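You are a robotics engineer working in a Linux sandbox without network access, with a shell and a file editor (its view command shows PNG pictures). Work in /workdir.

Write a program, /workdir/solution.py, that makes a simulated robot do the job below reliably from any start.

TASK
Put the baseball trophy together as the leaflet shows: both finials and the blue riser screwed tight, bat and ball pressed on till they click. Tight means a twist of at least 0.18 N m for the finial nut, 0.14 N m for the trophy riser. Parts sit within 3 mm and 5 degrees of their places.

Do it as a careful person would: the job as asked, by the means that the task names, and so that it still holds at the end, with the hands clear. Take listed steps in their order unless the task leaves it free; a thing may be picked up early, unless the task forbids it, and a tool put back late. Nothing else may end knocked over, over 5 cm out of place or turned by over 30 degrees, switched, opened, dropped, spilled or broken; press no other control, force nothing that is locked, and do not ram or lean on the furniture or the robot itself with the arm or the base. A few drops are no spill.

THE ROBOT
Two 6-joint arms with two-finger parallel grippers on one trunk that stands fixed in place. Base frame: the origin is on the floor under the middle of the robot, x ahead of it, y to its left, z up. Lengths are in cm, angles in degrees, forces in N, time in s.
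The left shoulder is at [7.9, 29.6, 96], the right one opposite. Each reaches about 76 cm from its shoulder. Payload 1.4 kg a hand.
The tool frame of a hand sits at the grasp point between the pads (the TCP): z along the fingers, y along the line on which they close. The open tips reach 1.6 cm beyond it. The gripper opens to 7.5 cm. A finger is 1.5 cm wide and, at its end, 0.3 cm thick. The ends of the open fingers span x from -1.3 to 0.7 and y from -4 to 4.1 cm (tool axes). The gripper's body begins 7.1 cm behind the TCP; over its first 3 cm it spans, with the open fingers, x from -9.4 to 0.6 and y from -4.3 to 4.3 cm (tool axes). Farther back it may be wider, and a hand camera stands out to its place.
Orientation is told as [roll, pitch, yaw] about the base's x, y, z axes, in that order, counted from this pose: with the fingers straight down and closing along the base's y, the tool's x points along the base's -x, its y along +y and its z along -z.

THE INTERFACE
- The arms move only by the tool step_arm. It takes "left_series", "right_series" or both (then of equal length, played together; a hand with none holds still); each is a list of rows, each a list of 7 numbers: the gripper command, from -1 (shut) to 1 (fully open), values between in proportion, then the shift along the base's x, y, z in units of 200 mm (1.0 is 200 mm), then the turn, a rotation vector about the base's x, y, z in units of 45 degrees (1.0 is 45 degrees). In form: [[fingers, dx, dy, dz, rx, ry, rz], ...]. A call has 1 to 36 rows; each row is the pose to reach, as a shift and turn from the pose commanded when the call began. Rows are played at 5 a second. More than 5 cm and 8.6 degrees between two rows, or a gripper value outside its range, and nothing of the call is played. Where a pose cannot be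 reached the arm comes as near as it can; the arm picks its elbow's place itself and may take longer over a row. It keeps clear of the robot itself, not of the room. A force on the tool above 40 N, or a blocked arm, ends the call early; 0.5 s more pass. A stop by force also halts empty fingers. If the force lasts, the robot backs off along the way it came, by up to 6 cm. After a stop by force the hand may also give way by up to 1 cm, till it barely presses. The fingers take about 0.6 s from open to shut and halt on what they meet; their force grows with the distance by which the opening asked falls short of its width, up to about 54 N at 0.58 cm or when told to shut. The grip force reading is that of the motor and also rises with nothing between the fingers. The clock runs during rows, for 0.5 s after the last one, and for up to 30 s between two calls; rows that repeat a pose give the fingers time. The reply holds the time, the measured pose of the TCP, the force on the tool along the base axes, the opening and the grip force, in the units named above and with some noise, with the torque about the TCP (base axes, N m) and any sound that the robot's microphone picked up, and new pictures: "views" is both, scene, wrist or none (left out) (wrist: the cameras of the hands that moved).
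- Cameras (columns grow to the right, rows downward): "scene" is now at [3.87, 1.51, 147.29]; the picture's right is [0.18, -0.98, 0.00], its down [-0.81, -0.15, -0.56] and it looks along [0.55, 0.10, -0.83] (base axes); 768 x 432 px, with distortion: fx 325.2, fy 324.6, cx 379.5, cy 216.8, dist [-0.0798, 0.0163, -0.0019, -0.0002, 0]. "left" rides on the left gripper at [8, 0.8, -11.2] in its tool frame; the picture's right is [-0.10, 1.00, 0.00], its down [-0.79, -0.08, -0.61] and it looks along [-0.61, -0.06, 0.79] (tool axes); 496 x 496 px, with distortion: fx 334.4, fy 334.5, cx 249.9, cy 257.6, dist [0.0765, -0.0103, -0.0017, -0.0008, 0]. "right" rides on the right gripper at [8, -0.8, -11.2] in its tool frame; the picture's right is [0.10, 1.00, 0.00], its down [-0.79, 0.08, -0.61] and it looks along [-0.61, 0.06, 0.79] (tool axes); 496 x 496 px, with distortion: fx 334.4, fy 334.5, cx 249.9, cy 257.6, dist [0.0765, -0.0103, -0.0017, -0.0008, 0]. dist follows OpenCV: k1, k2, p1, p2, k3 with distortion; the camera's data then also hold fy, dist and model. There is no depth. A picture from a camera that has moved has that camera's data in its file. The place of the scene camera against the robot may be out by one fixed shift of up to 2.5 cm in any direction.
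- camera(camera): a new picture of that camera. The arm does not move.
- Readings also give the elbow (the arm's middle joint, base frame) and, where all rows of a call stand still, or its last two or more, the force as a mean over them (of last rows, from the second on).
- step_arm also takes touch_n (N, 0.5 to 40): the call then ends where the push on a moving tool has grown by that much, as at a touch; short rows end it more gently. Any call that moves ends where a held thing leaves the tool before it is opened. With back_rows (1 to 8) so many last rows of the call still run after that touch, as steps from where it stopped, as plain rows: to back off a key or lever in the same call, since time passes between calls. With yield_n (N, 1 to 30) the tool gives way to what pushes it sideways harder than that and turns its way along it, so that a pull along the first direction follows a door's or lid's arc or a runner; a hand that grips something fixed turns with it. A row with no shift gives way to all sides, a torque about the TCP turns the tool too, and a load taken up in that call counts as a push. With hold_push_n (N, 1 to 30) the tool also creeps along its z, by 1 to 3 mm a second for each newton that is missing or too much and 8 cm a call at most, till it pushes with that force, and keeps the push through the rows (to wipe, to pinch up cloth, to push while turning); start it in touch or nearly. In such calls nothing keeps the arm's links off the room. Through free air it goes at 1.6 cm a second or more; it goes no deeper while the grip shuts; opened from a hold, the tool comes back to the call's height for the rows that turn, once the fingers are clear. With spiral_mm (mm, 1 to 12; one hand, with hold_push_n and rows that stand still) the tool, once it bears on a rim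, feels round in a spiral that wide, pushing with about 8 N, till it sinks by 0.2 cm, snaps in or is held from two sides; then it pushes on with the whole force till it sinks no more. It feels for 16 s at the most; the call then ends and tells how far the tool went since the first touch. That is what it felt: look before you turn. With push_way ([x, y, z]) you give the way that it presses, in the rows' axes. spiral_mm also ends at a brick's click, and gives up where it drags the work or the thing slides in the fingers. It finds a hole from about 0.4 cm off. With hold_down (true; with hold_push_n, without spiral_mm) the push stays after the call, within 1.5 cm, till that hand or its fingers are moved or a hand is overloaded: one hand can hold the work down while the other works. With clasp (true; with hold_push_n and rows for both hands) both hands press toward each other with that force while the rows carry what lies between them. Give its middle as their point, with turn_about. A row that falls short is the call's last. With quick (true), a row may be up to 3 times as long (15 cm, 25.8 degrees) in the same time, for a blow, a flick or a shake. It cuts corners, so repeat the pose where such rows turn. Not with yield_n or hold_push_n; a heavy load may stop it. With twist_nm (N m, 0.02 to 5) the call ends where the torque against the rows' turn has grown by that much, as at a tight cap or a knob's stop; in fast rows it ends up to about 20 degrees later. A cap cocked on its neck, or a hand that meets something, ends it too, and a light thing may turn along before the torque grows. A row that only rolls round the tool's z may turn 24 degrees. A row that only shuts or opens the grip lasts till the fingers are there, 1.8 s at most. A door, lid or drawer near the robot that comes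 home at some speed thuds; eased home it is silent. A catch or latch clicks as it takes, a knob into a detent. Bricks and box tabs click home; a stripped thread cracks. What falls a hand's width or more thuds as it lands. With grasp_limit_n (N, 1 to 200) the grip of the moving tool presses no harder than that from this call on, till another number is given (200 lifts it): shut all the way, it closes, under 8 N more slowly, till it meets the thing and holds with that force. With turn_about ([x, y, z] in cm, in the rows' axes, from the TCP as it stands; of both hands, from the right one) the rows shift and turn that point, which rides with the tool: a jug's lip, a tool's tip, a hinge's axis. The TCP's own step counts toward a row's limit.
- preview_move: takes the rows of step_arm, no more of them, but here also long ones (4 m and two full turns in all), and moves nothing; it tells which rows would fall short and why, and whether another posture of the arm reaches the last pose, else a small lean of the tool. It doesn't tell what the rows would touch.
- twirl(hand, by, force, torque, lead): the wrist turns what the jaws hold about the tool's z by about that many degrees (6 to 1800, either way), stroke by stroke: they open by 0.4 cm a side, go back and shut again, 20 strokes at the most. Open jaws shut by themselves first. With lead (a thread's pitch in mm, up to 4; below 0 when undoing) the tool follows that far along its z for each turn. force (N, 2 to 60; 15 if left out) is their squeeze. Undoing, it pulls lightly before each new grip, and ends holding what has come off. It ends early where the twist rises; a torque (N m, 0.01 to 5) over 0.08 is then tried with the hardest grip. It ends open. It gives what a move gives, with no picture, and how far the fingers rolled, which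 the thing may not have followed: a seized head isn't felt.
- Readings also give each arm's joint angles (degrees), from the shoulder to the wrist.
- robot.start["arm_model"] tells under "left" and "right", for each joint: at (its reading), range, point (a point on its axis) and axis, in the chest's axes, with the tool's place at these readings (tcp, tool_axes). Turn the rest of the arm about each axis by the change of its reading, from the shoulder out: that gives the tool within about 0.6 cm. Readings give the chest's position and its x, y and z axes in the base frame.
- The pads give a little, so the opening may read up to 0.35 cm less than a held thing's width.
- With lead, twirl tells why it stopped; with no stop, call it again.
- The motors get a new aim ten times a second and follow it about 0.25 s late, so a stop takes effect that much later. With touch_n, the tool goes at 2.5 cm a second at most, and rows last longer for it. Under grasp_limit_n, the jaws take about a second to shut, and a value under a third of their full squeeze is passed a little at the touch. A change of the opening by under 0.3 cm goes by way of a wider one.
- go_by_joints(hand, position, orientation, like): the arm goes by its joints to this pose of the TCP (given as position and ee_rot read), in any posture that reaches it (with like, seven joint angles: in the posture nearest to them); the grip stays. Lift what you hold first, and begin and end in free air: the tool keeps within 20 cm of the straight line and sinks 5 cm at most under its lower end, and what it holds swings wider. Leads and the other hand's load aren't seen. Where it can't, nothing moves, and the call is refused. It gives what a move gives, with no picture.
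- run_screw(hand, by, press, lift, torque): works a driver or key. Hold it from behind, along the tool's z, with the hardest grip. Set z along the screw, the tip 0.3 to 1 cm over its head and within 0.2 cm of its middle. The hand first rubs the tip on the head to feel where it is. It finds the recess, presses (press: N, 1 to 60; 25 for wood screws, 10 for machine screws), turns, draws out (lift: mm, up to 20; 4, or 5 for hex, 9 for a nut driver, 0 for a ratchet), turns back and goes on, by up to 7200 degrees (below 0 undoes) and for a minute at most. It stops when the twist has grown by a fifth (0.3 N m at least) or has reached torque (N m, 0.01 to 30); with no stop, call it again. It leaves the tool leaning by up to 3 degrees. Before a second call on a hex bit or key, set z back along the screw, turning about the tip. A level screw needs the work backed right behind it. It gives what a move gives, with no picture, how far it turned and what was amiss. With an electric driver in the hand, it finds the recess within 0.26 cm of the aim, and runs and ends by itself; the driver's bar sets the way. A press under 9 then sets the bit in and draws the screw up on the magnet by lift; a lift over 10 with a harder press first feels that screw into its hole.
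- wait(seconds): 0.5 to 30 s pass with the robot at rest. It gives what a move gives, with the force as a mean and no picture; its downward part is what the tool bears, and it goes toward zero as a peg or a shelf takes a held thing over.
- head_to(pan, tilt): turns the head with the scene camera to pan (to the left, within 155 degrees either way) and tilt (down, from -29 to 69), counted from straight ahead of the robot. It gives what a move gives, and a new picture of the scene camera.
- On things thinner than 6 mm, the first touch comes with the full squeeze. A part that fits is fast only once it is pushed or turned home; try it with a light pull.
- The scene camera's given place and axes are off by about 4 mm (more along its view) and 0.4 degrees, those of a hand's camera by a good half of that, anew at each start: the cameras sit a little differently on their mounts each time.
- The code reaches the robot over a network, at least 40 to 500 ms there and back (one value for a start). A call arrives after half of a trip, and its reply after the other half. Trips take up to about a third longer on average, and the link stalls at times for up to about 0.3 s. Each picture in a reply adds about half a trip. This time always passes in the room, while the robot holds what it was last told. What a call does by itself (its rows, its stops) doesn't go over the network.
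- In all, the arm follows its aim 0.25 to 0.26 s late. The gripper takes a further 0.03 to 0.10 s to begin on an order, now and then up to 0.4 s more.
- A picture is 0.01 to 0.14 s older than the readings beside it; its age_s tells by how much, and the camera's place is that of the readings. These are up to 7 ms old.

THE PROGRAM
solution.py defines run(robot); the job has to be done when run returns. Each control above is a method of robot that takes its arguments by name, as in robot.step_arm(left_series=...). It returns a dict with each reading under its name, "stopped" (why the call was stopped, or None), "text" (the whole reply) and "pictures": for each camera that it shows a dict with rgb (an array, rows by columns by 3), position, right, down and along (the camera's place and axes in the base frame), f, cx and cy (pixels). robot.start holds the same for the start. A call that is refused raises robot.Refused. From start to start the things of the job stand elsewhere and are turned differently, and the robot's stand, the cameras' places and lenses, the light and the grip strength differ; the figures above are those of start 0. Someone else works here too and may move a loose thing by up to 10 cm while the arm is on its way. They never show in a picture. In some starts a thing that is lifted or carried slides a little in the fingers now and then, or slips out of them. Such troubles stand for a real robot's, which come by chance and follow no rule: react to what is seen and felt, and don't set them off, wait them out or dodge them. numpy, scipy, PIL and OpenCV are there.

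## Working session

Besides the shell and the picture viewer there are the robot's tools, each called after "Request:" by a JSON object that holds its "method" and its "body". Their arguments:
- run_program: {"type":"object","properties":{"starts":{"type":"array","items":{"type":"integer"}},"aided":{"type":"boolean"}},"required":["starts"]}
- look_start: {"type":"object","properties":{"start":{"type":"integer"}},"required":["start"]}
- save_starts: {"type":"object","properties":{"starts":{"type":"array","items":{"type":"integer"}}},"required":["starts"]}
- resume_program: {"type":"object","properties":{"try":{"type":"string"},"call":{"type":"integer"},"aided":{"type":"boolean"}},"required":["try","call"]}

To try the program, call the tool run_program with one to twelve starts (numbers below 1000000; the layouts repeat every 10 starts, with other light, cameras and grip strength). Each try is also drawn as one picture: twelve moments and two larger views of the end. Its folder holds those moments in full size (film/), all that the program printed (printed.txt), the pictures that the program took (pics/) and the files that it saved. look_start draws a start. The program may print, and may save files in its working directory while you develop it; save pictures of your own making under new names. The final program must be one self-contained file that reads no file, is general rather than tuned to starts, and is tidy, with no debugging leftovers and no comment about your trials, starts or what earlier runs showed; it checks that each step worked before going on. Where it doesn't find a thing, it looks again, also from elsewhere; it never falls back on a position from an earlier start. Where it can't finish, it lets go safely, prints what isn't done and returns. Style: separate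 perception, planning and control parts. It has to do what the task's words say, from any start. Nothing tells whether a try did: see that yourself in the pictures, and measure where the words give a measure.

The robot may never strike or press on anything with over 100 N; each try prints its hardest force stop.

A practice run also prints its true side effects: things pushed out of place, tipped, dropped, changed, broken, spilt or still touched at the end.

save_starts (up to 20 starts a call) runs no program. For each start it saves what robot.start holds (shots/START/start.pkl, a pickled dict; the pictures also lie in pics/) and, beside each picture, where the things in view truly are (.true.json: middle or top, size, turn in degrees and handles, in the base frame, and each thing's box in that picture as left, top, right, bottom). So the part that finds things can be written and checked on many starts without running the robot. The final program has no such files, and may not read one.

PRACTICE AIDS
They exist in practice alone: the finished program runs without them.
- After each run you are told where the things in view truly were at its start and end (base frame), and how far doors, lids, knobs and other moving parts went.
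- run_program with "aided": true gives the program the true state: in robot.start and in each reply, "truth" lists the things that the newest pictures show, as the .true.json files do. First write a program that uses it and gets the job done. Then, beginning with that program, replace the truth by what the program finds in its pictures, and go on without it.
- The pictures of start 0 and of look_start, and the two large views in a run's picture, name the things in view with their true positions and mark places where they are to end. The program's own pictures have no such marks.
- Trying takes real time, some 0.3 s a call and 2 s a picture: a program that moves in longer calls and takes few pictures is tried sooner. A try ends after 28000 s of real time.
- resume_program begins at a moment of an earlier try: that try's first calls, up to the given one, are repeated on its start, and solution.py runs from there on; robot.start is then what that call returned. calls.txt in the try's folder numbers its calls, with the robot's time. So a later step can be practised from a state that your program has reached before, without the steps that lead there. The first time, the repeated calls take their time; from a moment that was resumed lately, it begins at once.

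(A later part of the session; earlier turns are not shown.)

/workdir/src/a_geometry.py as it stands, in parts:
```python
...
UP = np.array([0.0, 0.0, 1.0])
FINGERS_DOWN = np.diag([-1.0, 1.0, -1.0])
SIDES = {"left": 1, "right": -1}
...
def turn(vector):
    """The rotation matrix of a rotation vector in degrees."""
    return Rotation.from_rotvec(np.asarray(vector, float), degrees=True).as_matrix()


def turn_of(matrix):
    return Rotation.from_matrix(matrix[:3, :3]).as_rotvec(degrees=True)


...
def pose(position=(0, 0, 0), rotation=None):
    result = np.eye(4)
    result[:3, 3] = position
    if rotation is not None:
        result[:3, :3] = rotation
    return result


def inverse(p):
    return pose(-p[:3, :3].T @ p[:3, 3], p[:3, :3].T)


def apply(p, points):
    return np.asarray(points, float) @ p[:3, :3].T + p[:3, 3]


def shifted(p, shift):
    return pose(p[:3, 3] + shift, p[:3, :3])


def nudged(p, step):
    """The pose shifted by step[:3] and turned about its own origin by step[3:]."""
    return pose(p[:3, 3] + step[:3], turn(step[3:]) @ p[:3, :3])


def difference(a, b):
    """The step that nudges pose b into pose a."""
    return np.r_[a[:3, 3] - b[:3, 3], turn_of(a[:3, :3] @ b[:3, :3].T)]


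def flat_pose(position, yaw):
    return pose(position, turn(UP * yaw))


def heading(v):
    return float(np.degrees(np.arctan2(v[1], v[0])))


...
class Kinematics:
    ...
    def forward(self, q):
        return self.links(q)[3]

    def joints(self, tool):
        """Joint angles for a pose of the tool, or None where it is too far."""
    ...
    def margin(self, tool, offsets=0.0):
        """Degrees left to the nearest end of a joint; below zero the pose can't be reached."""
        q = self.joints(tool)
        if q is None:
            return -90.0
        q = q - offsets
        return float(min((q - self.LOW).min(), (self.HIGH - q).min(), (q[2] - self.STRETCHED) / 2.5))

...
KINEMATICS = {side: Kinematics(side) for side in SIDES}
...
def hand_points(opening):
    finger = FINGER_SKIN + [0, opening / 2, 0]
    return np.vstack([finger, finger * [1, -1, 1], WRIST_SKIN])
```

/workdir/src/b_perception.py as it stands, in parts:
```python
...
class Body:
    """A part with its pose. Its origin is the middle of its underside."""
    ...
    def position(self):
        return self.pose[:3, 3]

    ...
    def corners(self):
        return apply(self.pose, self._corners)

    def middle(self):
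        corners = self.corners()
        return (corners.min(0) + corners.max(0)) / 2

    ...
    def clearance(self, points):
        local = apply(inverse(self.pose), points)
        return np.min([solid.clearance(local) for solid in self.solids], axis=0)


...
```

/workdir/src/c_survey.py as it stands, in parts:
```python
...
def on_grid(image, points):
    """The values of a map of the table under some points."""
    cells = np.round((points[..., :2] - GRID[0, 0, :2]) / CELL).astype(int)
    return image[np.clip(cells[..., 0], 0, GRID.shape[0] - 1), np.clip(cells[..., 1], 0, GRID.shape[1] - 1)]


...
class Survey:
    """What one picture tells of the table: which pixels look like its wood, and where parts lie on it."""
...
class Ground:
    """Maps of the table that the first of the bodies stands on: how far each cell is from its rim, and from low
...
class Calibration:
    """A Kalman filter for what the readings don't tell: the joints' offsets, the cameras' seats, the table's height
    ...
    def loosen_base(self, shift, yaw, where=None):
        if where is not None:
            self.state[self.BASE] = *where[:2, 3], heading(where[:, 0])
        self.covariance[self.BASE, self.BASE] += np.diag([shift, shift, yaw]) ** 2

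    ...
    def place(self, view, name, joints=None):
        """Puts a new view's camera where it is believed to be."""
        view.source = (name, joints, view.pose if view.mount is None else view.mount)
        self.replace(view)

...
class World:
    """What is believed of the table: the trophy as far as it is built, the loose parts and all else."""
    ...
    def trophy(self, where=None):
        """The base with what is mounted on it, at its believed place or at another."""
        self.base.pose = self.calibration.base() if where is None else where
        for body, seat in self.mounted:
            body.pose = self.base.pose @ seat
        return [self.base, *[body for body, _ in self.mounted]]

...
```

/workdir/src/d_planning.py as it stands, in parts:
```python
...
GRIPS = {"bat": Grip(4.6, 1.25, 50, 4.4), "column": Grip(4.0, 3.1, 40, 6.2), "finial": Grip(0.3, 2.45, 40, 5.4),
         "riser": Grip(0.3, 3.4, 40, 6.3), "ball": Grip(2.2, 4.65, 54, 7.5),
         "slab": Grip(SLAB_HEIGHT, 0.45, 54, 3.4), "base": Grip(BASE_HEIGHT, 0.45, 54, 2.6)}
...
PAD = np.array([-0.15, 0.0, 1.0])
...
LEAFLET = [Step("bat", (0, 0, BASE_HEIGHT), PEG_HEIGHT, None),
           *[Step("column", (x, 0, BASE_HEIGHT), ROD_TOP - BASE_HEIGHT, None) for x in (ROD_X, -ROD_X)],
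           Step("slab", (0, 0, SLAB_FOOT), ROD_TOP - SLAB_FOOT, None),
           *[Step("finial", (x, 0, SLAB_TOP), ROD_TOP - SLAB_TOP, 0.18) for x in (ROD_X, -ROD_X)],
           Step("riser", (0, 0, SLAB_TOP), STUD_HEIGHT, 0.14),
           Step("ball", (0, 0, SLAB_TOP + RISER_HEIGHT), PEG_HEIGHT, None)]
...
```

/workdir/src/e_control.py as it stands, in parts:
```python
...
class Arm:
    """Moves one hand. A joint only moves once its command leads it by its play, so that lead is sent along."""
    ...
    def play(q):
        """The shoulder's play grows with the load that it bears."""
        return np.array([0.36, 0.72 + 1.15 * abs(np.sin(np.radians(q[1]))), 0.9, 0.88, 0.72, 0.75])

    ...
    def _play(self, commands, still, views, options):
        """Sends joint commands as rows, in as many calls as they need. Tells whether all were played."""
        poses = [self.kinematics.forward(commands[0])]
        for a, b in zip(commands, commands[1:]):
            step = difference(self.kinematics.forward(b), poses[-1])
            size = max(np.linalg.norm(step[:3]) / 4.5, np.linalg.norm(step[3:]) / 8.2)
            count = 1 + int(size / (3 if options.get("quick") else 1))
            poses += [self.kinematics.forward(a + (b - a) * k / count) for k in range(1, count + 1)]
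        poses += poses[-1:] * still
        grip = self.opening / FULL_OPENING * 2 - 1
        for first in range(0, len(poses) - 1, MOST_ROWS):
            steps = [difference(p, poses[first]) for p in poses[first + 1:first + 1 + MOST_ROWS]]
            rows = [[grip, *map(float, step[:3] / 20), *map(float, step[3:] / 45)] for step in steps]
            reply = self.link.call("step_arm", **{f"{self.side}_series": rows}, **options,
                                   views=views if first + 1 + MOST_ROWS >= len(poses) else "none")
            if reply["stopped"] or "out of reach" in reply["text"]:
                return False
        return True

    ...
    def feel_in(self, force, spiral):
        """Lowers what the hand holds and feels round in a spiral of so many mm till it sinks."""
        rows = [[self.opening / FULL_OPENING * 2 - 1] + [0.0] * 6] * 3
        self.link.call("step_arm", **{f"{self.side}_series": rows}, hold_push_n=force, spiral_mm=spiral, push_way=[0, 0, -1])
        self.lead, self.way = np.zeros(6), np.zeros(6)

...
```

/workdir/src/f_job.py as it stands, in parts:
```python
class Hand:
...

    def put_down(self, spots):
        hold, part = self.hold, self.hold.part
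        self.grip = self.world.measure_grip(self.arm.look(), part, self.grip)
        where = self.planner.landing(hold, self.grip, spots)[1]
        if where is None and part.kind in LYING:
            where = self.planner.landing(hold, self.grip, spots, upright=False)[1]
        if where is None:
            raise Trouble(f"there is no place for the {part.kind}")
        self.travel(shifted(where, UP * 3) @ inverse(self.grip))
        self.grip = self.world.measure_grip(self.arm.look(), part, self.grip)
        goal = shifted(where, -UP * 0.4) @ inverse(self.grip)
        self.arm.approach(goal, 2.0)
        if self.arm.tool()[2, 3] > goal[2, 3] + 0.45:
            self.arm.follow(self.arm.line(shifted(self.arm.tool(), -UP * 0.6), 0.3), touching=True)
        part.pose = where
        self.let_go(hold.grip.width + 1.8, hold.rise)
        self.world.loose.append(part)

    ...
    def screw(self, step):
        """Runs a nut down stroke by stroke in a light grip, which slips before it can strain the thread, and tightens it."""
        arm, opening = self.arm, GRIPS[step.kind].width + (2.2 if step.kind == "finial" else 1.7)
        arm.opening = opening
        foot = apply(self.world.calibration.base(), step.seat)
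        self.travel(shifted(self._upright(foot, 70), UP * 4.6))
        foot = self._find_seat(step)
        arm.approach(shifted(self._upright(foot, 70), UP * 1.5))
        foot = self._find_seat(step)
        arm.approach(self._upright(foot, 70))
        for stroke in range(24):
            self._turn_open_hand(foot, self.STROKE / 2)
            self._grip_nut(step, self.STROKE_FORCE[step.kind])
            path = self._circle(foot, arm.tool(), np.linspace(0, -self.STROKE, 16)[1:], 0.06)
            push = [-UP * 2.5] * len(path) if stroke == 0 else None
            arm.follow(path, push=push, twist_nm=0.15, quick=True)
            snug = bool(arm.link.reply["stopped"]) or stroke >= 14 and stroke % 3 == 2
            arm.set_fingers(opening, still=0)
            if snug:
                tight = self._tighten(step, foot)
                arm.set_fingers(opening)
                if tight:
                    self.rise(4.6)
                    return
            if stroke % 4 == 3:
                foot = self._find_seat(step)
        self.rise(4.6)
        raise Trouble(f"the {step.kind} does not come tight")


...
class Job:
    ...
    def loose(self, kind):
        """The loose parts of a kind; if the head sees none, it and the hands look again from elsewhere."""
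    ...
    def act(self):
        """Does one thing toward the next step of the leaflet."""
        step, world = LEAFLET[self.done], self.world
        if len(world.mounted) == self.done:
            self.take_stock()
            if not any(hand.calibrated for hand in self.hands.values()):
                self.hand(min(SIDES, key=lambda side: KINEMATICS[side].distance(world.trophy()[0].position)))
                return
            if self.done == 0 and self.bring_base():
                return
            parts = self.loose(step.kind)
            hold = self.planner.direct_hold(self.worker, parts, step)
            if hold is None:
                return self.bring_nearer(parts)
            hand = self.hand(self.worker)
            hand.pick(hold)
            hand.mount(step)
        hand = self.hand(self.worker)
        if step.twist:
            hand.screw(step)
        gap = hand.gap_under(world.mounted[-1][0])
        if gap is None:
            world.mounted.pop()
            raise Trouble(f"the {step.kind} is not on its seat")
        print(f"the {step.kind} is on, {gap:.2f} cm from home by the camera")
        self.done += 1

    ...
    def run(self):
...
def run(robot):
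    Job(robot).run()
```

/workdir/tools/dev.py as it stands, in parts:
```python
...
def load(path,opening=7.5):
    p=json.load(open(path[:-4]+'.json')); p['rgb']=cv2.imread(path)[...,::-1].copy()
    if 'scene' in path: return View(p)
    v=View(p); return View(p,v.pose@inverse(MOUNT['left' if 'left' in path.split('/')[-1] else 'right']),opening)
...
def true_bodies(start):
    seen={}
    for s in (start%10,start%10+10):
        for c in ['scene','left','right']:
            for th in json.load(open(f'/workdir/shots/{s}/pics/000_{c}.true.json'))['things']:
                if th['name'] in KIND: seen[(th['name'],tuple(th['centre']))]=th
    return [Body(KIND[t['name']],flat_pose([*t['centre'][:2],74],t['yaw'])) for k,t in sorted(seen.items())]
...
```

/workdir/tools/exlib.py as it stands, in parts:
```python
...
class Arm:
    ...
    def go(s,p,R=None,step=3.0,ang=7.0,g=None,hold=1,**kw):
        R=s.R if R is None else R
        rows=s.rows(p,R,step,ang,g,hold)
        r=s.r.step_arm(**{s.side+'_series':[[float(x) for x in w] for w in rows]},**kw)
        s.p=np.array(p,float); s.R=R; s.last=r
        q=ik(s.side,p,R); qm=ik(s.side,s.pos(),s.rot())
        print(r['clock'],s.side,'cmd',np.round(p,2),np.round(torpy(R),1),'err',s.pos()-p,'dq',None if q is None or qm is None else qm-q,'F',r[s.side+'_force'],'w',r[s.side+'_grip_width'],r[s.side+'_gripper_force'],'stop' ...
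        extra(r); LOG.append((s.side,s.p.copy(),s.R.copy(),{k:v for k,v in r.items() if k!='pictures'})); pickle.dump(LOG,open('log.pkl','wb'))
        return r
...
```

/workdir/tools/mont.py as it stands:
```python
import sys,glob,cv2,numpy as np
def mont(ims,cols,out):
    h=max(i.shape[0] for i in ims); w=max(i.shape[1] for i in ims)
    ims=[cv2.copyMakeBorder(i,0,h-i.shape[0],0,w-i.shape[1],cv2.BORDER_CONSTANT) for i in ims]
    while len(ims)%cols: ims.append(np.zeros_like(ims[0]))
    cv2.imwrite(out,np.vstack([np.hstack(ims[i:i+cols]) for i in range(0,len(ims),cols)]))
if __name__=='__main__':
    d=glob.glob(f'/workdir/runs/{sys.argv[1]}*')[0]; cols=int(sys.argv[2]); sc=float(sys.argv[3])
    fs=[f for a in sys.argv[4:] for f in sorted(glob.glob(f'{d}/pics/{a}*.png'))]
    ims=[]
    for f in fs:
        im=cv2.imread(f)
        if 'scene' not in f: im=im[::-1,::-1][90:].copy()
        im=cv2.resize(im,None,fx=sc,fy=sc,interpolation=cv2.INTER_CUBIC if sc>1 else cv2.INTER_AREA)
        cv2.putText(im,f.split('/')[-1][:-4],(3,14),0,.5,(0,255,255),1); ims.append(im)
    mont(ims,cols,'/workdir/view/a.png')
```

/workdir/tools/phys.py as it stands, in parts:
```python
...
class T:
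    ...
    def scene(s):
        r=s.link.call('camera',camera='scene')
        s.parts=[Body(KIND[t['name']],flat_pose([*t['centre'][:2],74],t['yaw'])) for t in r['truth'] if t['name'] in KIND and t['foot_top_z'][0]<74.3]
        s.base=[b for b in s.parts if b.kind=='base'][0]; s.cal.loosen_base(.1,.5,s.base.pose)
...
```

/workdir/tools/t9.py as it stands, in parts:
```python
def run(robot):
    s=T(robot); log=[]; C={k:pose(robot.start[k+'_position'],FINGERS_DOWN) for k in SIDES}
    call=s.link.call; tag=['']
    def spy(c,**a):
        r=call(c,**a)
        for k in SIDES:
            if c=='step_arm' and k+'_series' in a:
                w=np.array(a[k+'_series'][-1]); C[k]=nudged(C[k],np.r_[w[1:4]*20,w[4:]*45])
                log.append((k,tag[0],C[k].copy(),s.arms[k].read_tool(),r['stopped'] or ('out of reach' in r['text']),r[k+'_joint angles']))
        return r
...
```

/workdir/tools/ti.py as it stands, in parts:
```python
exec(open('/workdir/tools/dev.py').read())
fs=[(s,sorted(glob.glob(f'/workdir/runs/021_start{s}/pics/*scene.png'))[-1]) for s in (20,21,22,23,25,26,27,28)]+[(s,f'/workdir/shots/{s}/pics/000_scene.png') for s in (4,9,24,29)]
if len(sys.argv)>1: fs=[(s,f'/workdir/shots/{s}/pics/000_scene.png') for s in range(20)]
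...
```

View /workdir/view/b.png

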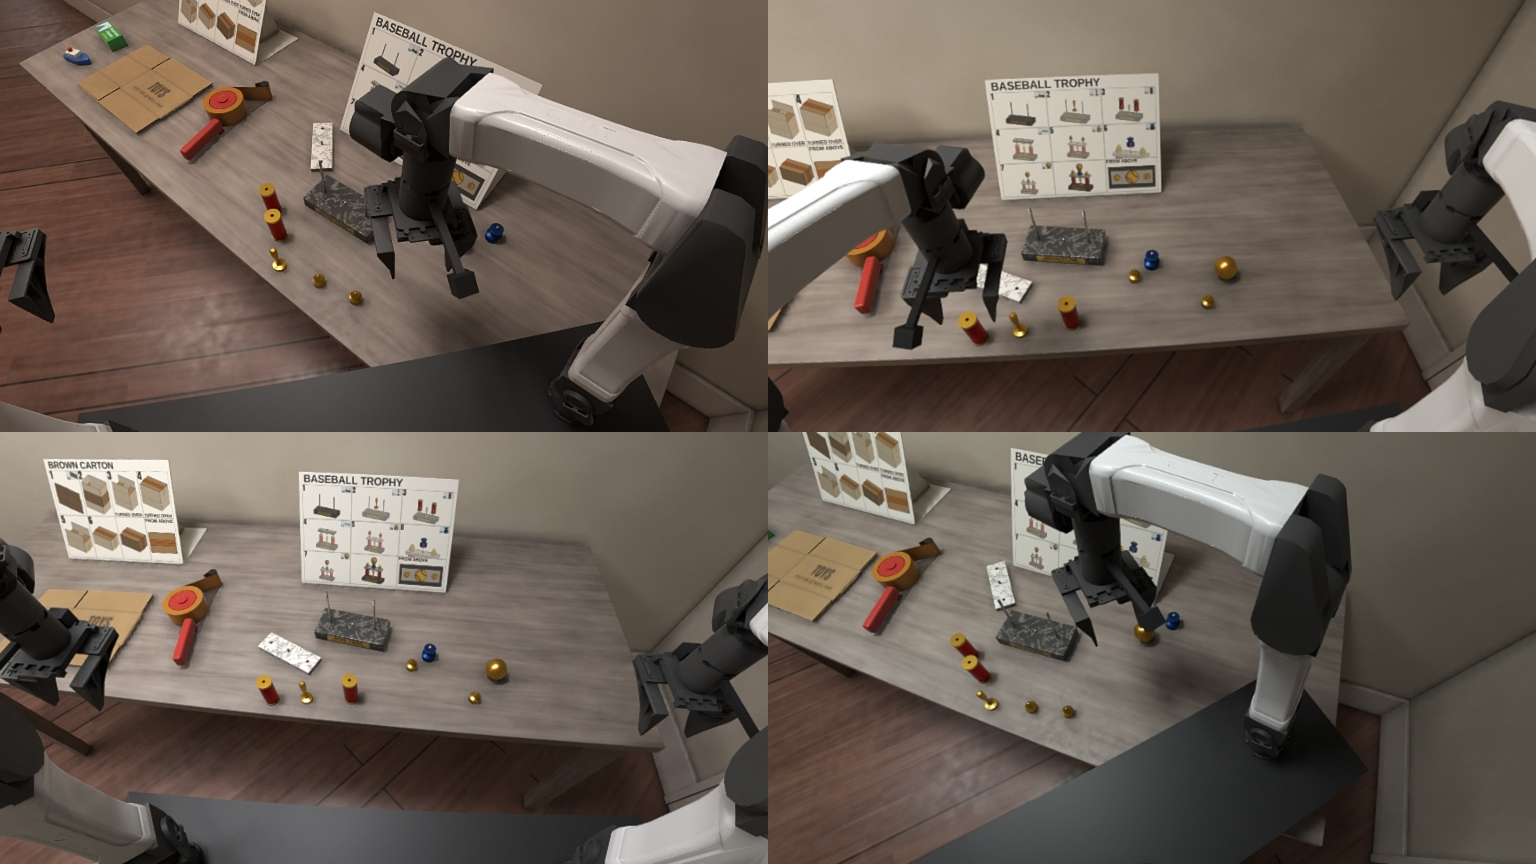

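View /workdir/view/a.png

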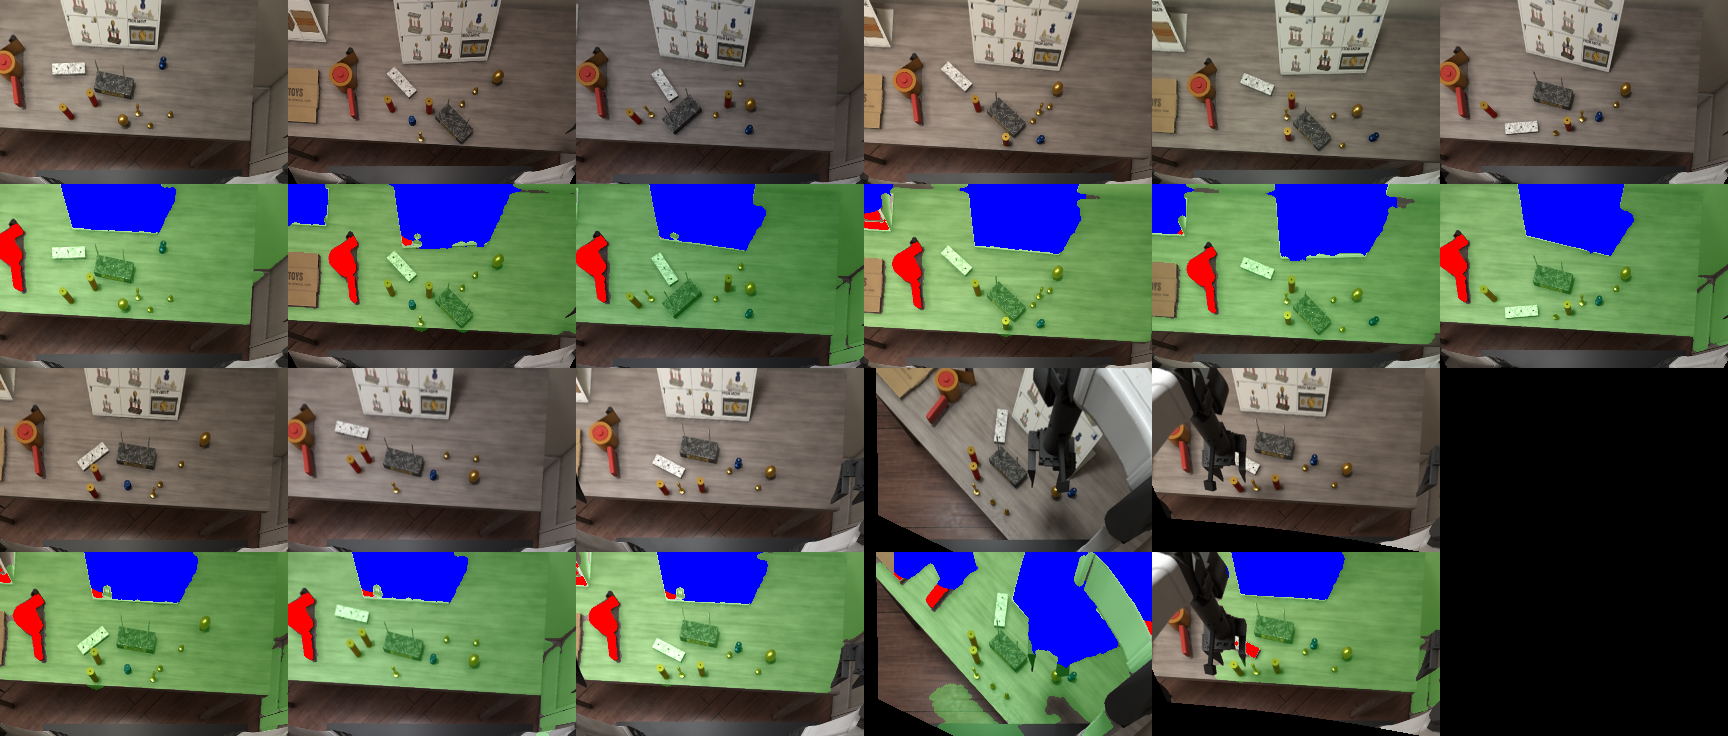

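```bash
cd /workdir; ls runs/021_start24/pics runs/021_start29/pics; cat > tools/fake.py <<'EOF'
"""dry run of the job's logic on a kinematic robot with true perception"""
exec(open('/workdir/tools/dev.py').read())
import os
L=int(sys.argv[1]); VERB=len(sys.argv)>2
PIC={s%10:sorted(glob.glob(f'/workdir/runs/021_start{s}/pics/*scene.png'))[-1] for s in (20,21,22,23,25,26,27,28)}
PIC[9]='/workdir/shots/9/pics/000_scene.png'; PIC[4]='/workdir/shots/24/pics/000_scene.png'
for f in glob.glob('/workdir/tools/parked/*.png'): PIC[int(os.path.basename(f)[0])]=f
T=true_bodies(L); BASE=[b for b in T if b.kind=='base'][0]
v=load(PIC[L]); cal=Calibration(74.); W0=World(cal); cal.place(v,'scene'); W0.take_in(v,[st.kind for st in LEAFLET])
v.pose=shifted(v.pose,BASE.position-W0.trophy()[0].position); GROUND=Ground(Survey(v,74.),[BASE]+[b for b in T if b is not BASE]); EYE=v.pose[:3,3]
MOUNTED=[]
class Fake:
    class Refused(Exception): pass
    def __init__(s):
        st=pickle.load(open(f'/workdir/shots/{L}/start.pkl','rb')); s.clock=0; s.q={}; s.cmd={}; s.w={}; s.held={}; s.turned=0; s.calls=0; s.pics=0; s.worst=(9,'')
        for side in SIDES:
            t=pose(st[side+'_position'],Rotation.from_euler('xyz',st[side+'_ee_rot'],degrees=True).as_matrix()@FINGERS_DOWN)
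            s.q[side]=KINEMATICS[side].joints(t); s.cmd[side]=t; s.w[side]=7.5; s.held[side]=None
        s.start=s.reply()
    def tool(s,side): return KINEMATICS[side].forward(s.q[side])
    def reply(s,stopped=None,text=''):
        r=dict(clock=s.clock,stopped=stopped,text=text,pictures={k:None for k in ('left','right','scene')})
        for side in SIDES:
            t=s.tool(side); r[side+'_position']=list(t[:3,3]); r[side+'_ee_rot']=list(Rotation.from_matrix(t[:3,:3]@FINGERS_DOWN).as_euler('xyz',degrees=True))
            r[side+'_grip_width']=s.w[side]; r[side+'_moment']=[0,0,max(0,s.turned-2400)*.016 if s.held[side] else 0]; r[side+'_joint angles']=list(np.insert(s.q[side],2,0))
        return r
    def head_to(s,pan,tilt): s.clock+=2; s.pics+=1; return s.reply()
    def step_arm(s,left_series=None,right_series=None,**o):
        side='left' if left_series else 'right'; rows=np.array(left_series or right_series); K=KINEMATICS[side]; c0=s.cmd[side]; s.calls+=1
        assert 1<=len(rows)<=36; prev=np.zeros(7); text=''; stopped=None; s.clock+=1.0+.2*len(rows); s.pics+=o.get('views','none')!='none'
        if 'spiral_mm' in o:
            b,g=s.held[side]; base_z=(inverse(BASE.pose)@b.pose)[2,3]; st=LEAFLET[len(MOUNTED)]
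            d=min(8.3,base_z-st.seat[2]-(.65 if st.twist else 0)); s.cmd[side]=shifted(s.tool(side),-UP*d); s.q[side]=K.joints(s.cmd[side]); b.pose=s.tool(side)@g; s.clock+=10
            return s.reply()
        for r in rows:
            k=3 if o.get('quick') else 1
            if np.linalg.norm(r[1:4]-prev[1:4])*20>5*k or np.linalg.norm(turn_of(turn(r[4:]*45)@turn(prev[4:]*45).T))>8.6*k: raise s.Refused('row too long')
            prev=r; c=nudged(c0,np.r_[r[1:4]*20,r[4:]*45]); q=K.joints(c)
            if q is None or K.margin(c)<0: text='out of reach'; print('   !! out of reach',side,c[:3,3],q); break
            s.cmd[side]=c; p=Arm.play(q); old=s.tool(side); s.q[side]=np.clip(s.q[side],q-p,q+p); t=s.tool(side); want=(r[0]+1)*3.75
            if s.held[side] and want>s.w[side]+.2:
                b,g=s.held[side]; s.held[side]=None
                if b is not BASE and b not in MOUNTED:
                    st=LEAFLET[len(MOUNTED)]; loc=inverse(BASE.pose)@b.pose
                    if np.linalg.norm(loc[:3,3]-st.seat)<1.2: b.pose=BASE.pose@flat_pose(st.seat,heading(loc[:,0])); MOUNTED.append(b); s.turned=0
                    else:
                        if abs(b.position[2]-74)>.7: print('   !! dropped',b.kind,b.position)
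                        b.pose=flat_pose([*b.position[:2],74],heading(b.pose[:,0]))
            if not s.held[side]:
                s.w[side]=want
                if want<.1:
                    pad=apply(t,PAD); b=min(T,key=lambda b:b.clearance(pad[None])[0]+.01*np.linalg.norm(b.middle()-pad))
                    if b.clearance(pad[None])[0]<.3:
                        s.held[side]=(b,inverse(t)@b.pose); s.w[side]=GRIPS[b.kind].width
                        if b.kind=='slab' and np.linalg.norm((pad-b.position)[:2])>4: s.w[side]=5.1
            else:
                b,g=s.held[side]
                if b in MOUNTED:
                    s.turned-=difference(t,old)[5]
                    if s.turned>2400 and 'twist_nm' in o: stopped='twist'; break
                elif b is BASE or s.w[side]==5.1: b.pose=shifted(b.pose,difference(t,old)[:3]*[1,1,0])
                else:
                    b.pose=t@g; st=LEAFLET[len(MOUNTED)]; loc=inverse(BASE.pose)@b.pose
                    if np.linalg.norm(loc[:3,3]-st.seat)<.5 and b.kind in('bat','ball'): text='heard: snap'
            pts=apply(t,hand_points(s.w[side])); hb=s.held[side][0] if s.held[side] else None
            for b in T:
                if b is not hb:
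                    d=b.clearance(pts).min()
                    if d<.05 and not(b.kind=='riser' and b in MOUNTED and hb is None) and np.linalg.norm((apply(t,PAD)-b.position)[:2])>1: s.hits.add((b.kind,len(MOUNTED),hb.kind if hb else None))
                    if hb is not None and hb not in MOUNTED and b is not BASE and b not in MOUNTED and min(b.clearance(hb.corners()).min(),hb.clearance(b.corners()).min())<.05: s.hits.add((b.kind,len(MOUNTED),'by '+hb.kind))
            if pts[:,2].min()<73.8: s.hits.add(('table',len(MOUNTED),hb.kind if hb else None))
            if on_grid(GROUND.tall,pts).min()==0: s.hits.add(('tall',len(MOUNTED)))
            if on_grid(GROUND.low,pts[pts[:,2]<79]).min(initial=1)==0: s.hits.add(('low',len(MOUNTED)))
        return s.reply(stopped,text)
R=Fake(); R.hits=set()
class FV:
    def __init__(s,p,tool=None,opening=None): s.t=tool; s.mount=tool
View=FV; Calibration.place=lambda *a:None
def take_in(W,view,wanted):
    W.base=W.base or Body('base',pose()); W.calibration.state[30]=74; W.calibration.loosen_base(0,0,BASE.pose); W.ground=GROUND; W.eye=EYE
    W.loose=[Body(b.kind,b.pose.copy()) for b in T if b is not BASE and b not in MOUNTED]
def sight(W,view,part=None,grip=None,reach=40): W.calibration.loosen_base(0,0,BASE.pose); W.trophy(); return inverse(BASE.pose)@view.t
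World.take_in=take_in; World.sight=sight; World.locate=lambda *a,**k:None; World.gap_under=lambda *a:0.
World.measure_grip=lambda W,view,part,grip:[h[1] for h in R.held.values() if h][0]
def wrap(cls,name,fmt):
    f=getattr(cls,name)
    def g(s,*a,**k):
        t=time.process_time(); r=f(s,*a,**k); dt=time.process_time()-t; m=fmt(s,a,r)
        if m and (cls is not Planner or VERB or dt>2): print(f'  {R.clock:5.0f} {name} {m}'+(f' [{dt:.1f}s]' if cls is Planner else ''))
        return r
    setattr(cls,name,g)
wrap(Hand,'pick',lambda s,a,r:f'{s.side} {a[0].part.kind} {a[0].part.position[:2].round()} lean {a[0].lean} ease {a[0].ease:.1f}')
wrap(Hand,'put_down',lambda s,a,r:f'{s.world.loose[-1].position[:2].round()}')
wrap(Hand,'slide',lambda s,a,r:f'{s.side} {a[0].hold.part.kind} by {a[0].shift[:2].round()} to {a[0].hold.part.position[:2].round()} lean {a[0].hold.lean}')
for n in ('station','slide','relay','direct_hold'): wrap(Planner,n,lambda s,a,r:str(r)[:50] if isinstance(r,tuple) and isinstance(r[0],str) else 'ok' if r else 'none')
_print=print
def print(*a):
    if 'is on,' not in str(a[0]): _print(*a)
t=time.process_time(); print('=== layout',L); run(R)
print(f'  clock {R.clock:.0f} calls {R.calls} pics {R.pics} cpu {time.process_time()-t:.0f} hits {R.hits}')
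EOF
timeout 250 python3 tools/fake.py 5 v
```

```text
runs/021_start24/pics:
000_left.json
000_left.png
000_right.json
000_right.png
000_scene.json
000_scene.png

runs/021_start29/pics:
000_left.json
000_left.png
000_right.json
000_right.png
000_scene.json
000_scene.png
=== layout 5
     40 station ('right', array([ 37.5, -15. ,  74. ])) [0.4s]
     40 slide ok [0.5s]
     40 relay ok [0.4s]
     58 pick right finial [ 30. -23.] lean 16 ease 5.3
     71 put_down [ 44. -40.]
     78 slide ok [0.5s]
    103 slide right base by [ 0. -7.] to [ 37. -17.] lean 16
    111 direct_hold Hold(side='right', part=<__main__.Body object at 0 [0.2s]
    130 pick right bat [44.  5.] lean 16 ease 4.6
    165 direct_hold Hold(side='right', part=<__main__.Body object at 0 [0.4s]
    184 pick right column [50.  2.] lean 24 ease 5.1
    230 direct_hold Hold(side='right', part=<__main__.Body object at 0 [0.2s]
    248 pick right column [34.  4.] lean 24 ease 5.1
    292 direct_hold none [0.0s]
    292 relay ok [0.2s]
    327 pick left slab [60. 19.] lean 24 ease 4.9
    339 put_down [38.  6.]
    348 direct_hold Hold(side='right', part=<__main__.Body object at 0 [0.2s]
    367 pick right slab [38.  6.] lean 16 ease 4.2
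    407 direct_hold Hold(side='right', part=<__main__.Body object at 0 [0.7s]
    424 pick right finial [ 44. -40.] lean 16 ease 5.3
    608 direct_hold none [0.4s]
    608 relay none [0.6s]
    608 relay ok [0.4s]
    625 pick right ball [ 46. -29.] lean 16 ease 5.2
    637 put_down [ 46. -28.]
    644 direct_hold none [0.4s]
    644 relay none [0.5s]
    644 relay ok [0.3s]
    662 pick right ball [ 46. -28.] lean 16 ease 5.2
    672 put_down [ 46. -28.]
    680 direct_hold none [0.4s]
    680 relay none [0.5s]
    680 relay ok [0.3s]
    697 pick right ball [ 46. -28.] lean 16 ease 5.2
    708 put_down [ 46. -28.]
    716 direct_hold none [0.4s]
    716 relay none [0.6s]
    716 relay ok [0.4s]
    733 pick right ball [ 46. -28.] lean 16 ease 5.2
    744 put_down [ 46. -28.]
    752 direct_hold none [0.4s]
    752 relay none [0.6s]
    752 relay ok [0.4s]
    769 pick right ball [ 46. -28.] lean 16 ease 5.2
    780 put_down [ 46. -28.]
    788 direct_hold none [0.4s]
    788 relay none [0.4s]
    788 relay ok [0.3s]
    805 pick right ball [ 46. -28.] lean 16 ease 5.2
    816 put_down [ 46. -28.]
    823 direct_hold none [0.5s]
    823 relay none [0.6s]
    823 relay ok [0.3s]
    841 pick right ball [ 46. -28.] lean 16 ease 5.2
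    851 put_down [ 46. -28.]
    859 direct_hold none [0.4s]
    859 relay none [0.5s]
    859 relay ok [0.3s]
    876 pick right ball [ 46. -28.] lean 16 ease 5.2
    887 put_down [ 46. -28.]
    895 direct_hold none [0.4s]
    895 relay none [0.5s]
    895 relay ok [0.3s]
    912 pick right ball [ 46. -28.] lean 16 ease 5.2
    923 put_down [ 46. -28.]
    931 direct_hold none [0.4s]
    931 relay none [0.5s]
    931 relay ok [0.3s]
    948 pick right ball [ 46. -28.] lean 16 ease 5.2
    959 put_down [ 46. -28.]
    967 direct_hold none [0.4s]
    967 relay none [0.5s]
    967 relay ok [0.4s]
    984 pick right ball [ 46. -28.] lean 16 ease 5.2
    995 put_down [ 46. -28.]
   1002 direct_hold none [0.4s]
   1002 relay none [0.5s]
   1002 relay ok [0.4s]
   1020 pick right ball [ 46. -28.] lean 16 ease 5.2
   1030 put_down [ 46. -28.]
   1038 direct_hold none [0.5s]
   1038 relay none [0.6s]
   1038 relay ok [0.4s]
   1055 pick right ball [ 46. -28.] lean 16 ease 5.2
   1066 put_down [ 46. -28.]
   1074 direct_hold none [0.5s]
   1074 relay none [0.5s]
   1074 relay ok [0.3s]
   1091 pick right ball [ 46. -28.] lean 16 ease 5.2
   1102 put_down [ 46. -28.]
   1110 direct_hold none [0.4s]
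   1110 relay none [0.5s]
   1110 relay ok [0.3s]
   1127 pick right ball [ 46. -28.] lean 16 ease 5.2
   1138 put_down [ 46. -28.]
   1146 direct_hold none [0.4s]
   1146 relay none [0.5s]
   1146 relay ok [0.3s]
   1163 pick right ball [ 46. -28.] lean 16 ease 5.2
   1174 put_down [ 46. -28.]
   1181 direct_hold none [0.4s]
   1181 relay none [0.5s]
   1181 relay ok [0.3s]
   1199 pick right ball [ 46. -28.] lean 16 ease 5.2
   1209 put_down [ 46. -28.]
   1217 direct_hold none [0.4s]
   1217 relay none [0.5s]
   1217 relay ok [0.3s]
   1234 pick right ball [ 46. -28.] lean 16 ease 5.2
   1245 put_down [ 46. -28.]
   1253 direct_hold none [0.4s]
   1253 relay none [0.4s]
   1253 relay ok [0.4s]
   1270 pick right ball [ 46. -28.] lean 16 ease 5.2
   1281 put_down [ 46. -28.]
   1289 direct_hold none [0.5s]
   1289 relay none [0.5s]
   1289 relay ok [0.3s]
   1306 pick right ball [ 46. -28.] lean 16 ease 5.2
   1317 put_down [ 46. -28.]
   1325 direct_hold none [0.4s]
   1325 relay none [0.7s]
   1325 relay ok [0.4s]
   1342 pick right ball [ 46. -28.] lean 16 ease 5.2
   1353 put_down [ 46. -28.]
   1360 direct_hold none [0.4s]
   1360 relay none [0.5s]
   1360 relay ok [0.4s]
   1378 pick right ball [ 46. -28.] lean 16 ease 5.2
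   1388 put_down [ 46. -28.]
   1396 direct_hold none [0.4s]
   1396 relay none [0.5s]
   1396 relay ok [0.3s]
   1413 pick right ball [ 46. -28.] lean 16 ease 5.2
   1424 put_down [ 46. -28.]
   1432 direct_hold none [0.4s]
   1432 relay none [0.5s]
   1432 relay ok [0.3s]
   1449 pick right ball [ 46. -28.] lean 16 ease 5.2
   1460 put_down [ 46. -28.]
   1468 direct_hold none [0.4s]
   1468 relay none [0.5s]
   1468 relay ok [0.3s]
   1485 pick right ball [ 46. -28.] lean 16 ease 5.2
   1496 put_down [ 46. -28.]
   1504 direct_hold none [0.4s]
   1504 relay none [0.5s]
   1504 relay ok [0.3s]
   1521 pick right ball [ 46. -28.] lean 16 ease 5.2
   1532 put_down [ 46. -28.]
   1539 direct_hold none [0.4s]
   1539 relay none [0.5s]
   1539 relay ok [0.3s]
   1557 pick right ball [ 46. -28.] lean 16 ease 5.2
   1567 put_down [ 46. -28.]
   1575 direct_hold none [0.4s]
   1575 relay none [0.5s]
   1575 relay ok [0.3s]
   1592 pick right ball [ 46. -28.] lean 16 ease 5.2
   1603 put_down [ 46. -28.]
   1611 direct_hold none [0.4s]
   1611 relay none [0.5s]
   1611 relay ok [0.3s]
   1628 pick right ball [ 46. -28.] lean 16 ease 5.2
   1639 put_down [ 46. -28.]
   1647 direct_hold none [0.4s]
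   1647 relay none [0.5s]
   1647 relay ok [0.3s]
   1664 pick right ball [ 46. -28.] lean 16 ease 5.2
   1675 put_down [ 46. -28.]
   1683 direct_hold none [0.4s]
   1683 relay none [0.5s]
   1683 relay ok [0.3s]
   1700 pick right ball [ 46. -28.] lean 16 ease 5.2
   1711 put_down [ 46. -28.]
   1718 direct_hold none [0.4s]
   1718 relay none [0.5s]
   1718 relay ok [0.3s]
   1736 pick right ball [ 46. -28.] lean 16 ease 5.2
   1746 put_down [ 46. -28.]
   1754 direct_hold none [0.4s]
   1754 relay none [0.5s]
   1754 relay ok [0.3s]
   1771 pick right ball [ 46. -28.] lean 16 ease 5.2
   1782 put_down [ 46. -28.]
   1790 direct_hold none [0.4s]
   1790 relay none [0.5s]
   1790 relay ok [0.3s]
   1807 pick right ball [ 46. -28.] lean 16 ease 5.2
   1818 put_down [ 46. -28.]
   1826 direct_hold none [0.4s]
   1826 relay none [0.5s]
   1826 relay ok [0.3s]
   1843 pick right ball [ 46. -28.] lean 16 ease 5.2
   1854 put_down [ 46. -28.]
   1862 direct_hold none [0.4s]
   1862 relay none [0.5s]
   1862 relay ok [0.3s]
   1879 pick right ball [ 46. -28.] lean 16 ease 5.2
   1890 put_down [ 46. -28.]
   1897 direct_hold none [0.4s]
   1897 relay none [0.5s]
   1897 relay ok [0.3s]
   1915 pick right ball [ 46. -28.] lean 16 ease 5.2
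   1925 put_down [ 46. -28.]
   1933 direct_hold none [0.4s]
   1933 relay none [0.6s]
   1933 relay ok [0.3s]
   1950 pick right ball [ 46. -28.] lean 16 ease 5.2
   1961 put_down [ 46. -28.]
   1969 direct_hold none [0.4s]
   1969 relay none [0.5s]
   1969 relay ok [0.3s]
   1986 pick right ball [ 46. -28.] lean 16 ease 5.2
   1997 put_down [ 46. -28.]
   2005 direct_hold none [0.4s]
   2005 relay none [0.5s]
   2005 relay ok [0.3s]
   2022 pick right ball [ 46. -28.] lean 16 ease 5.2
   2033 put_down [ 46. -28.]
   2041 direct_hold none [0.4s]
   2041 relay none [0.6s]
   2041 relay ok [0.4s]
   2058 pick right ball [ 46. -28.] lean 16 ease 5.2
   2069 put_down [ 46. -28.]
   2076 direct_hold none [0.5s]
   2076 relay none [0.6s]
   2076 relay ok [0.3s]
   2094 pick right ball [ 46. -28.] lean 16 ease 5.2
   2104 put_down [ 46. -28.]
   2112 direct_hold none [0.4s]
   2112 relay none [0.5s]
   2112 relay ok [0.3s]
   2129 pick right ball [ 46. -28.] lean 16 ease 5.2
   2140 put_down [ 46. -28.]
   2148 direct_hold none [0.4s]
   2148 relay none [0.5s]
   2148 relay ok [0.3s]
   2165 pick right ball [ 46. -28.] lean 16 ease 5.2
   2176 put_down [ 46. -28.]
   2184 direct_hold none [0.4s]
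   2184 relay none [0.5s]
   2184 relay ok [0.3s]
   2201 pick right ball [ 46. -28.] lean 16 ease 5.2
   2212 put_down [ 46. -28.]
   2220 direct_hold none [0.4s]
   2220 relay none [0.5s]
   2220 relay ok [0.3s]
   2237 pick right ball [ 46. -28.] lean 16 ease 5.2
   2248 put_down [ 46. -28.]
   2255 direct_hold none [0.4s]
   2255 relay none [0.6s]
   2255 relay ok [0.3s]
   2273 pick right ball [ 46. -28.] lean 16 ease 5.2
   2283 put_down [ 46. -28.]
   2291 direct_hold none [0.4s]
   2291 relay none [0.5s]
   2291 relay ok [0.3s]
   2308 pick right ball [ 46. -28.] lean 16 ease 5.2
   2319 put_down [ 46. -28.]
   2327 direct_hold none [0.5s]
   2327 relay none [0.6s]
   2327 relay ok [0.3s]
   2344 pick right ball [ 46. -28.] lean 16 ease 5.2
   2355 put_down [ 46. -28.]
   2363 direct_hold none [0.4s]
   2363 relay none [0.5s]
   2363 relay ok [0.3s]
   2380 pick right ball [ 46. -28.] lean 16 ease 5.2
   2391 put_down [ 46. -28.]
   2399 direct_hold none [0.4s]
   2399 relay none [0.5s]
   2399 relay ok [0.4s]
   2416 pick right ball [ 46. -28.] lean 16 ease 5.2
   2427 put_down [ 46. -28.]
   2434 direct_hold none [0.5s]
   2434 relay none [0.6s]
   2434 relay ok [0.3s]
   2452 pick right ball [ 46. -28.] lean 16 ease 5.2
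   2462 put_down [ 46. -28.]
   2470 direct_hold none [0.4s]
   2470 relay none [0.6s]
   2470 relay ok [0.3s]
   2487 pick right ball [ 46. -28.] lean 16 ease 5.2
   2498 put_down [ 46. -28.]
   2506 direct_hold none [0.5s]
   2506 relay none [0.7s]
   2506 relay ok [0.4s]
   2523 pick right ball [ 46. -28.] lean 16 ease 5.2
   2534 put_down [ 46. -28.]
   2542 direct_hold none [0.4s]
   2542 relay none [0.5s]
   2542 relay ok [0.3s]
   2559 pick right ball [ 46. -28.] lean 16 ease 5.2
   2570 put_down [ 46. -28.]
   2578 direct_hold none [0.4s]
   2578 relay none [0.5s]
   2578 relay ok [0.3s]
   2595 pick right ball [ 46. -28.] lean 16 ease 5.2
   2606 put_down [ 46. -28.]
   2613 direct_hold none [0.4s]
   2613 relay none [0.5s]
   2613 relay ok [0.3s]
   2631 pick right ball [ 46. -28.] lean 16 ease 5.2
   2641 put_down [ 46. -28.]
   2649 direct_hold none [0.4s]
   2649 relay none [0.5s]
   2649 relay ok [0.4s]
   2666 pick right ball [ 46. -28.] lean 16 ease 5.2
   2677 put_down [ 46. -28.]
   2685 direct_hold none [0.5s]
   2685 relay none [0.6s]
   2685 relay ok [0.4s]
   2702 pick right ball [ 46. -28.] lean 16 ease 5.2
   2713 put_down [ 46. -28.]
   2721 direct_hold none [0.5s]
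   2721 relay none [0.6s]
   2721 relay ok [0.4s]
   2738 pick right ball [ 46. -28.] lean 16 ease 5.2
   2749 put_down [ 46. -28.]
   2757 direct_hold none [0.5s]
   2757 relay none [0.5s]
   2757 relay ok [0.3s]
   2774 pick right ball [ 46. -28.] lean 16 ease 5.2
   2785 put_down [ 46. -28.]
not done: finial, riser, ball
  clock 2790 calls 1075 pics 375 cpu 114 hits {('slab', 5, None), ('slab', 5, 'finial')}
```

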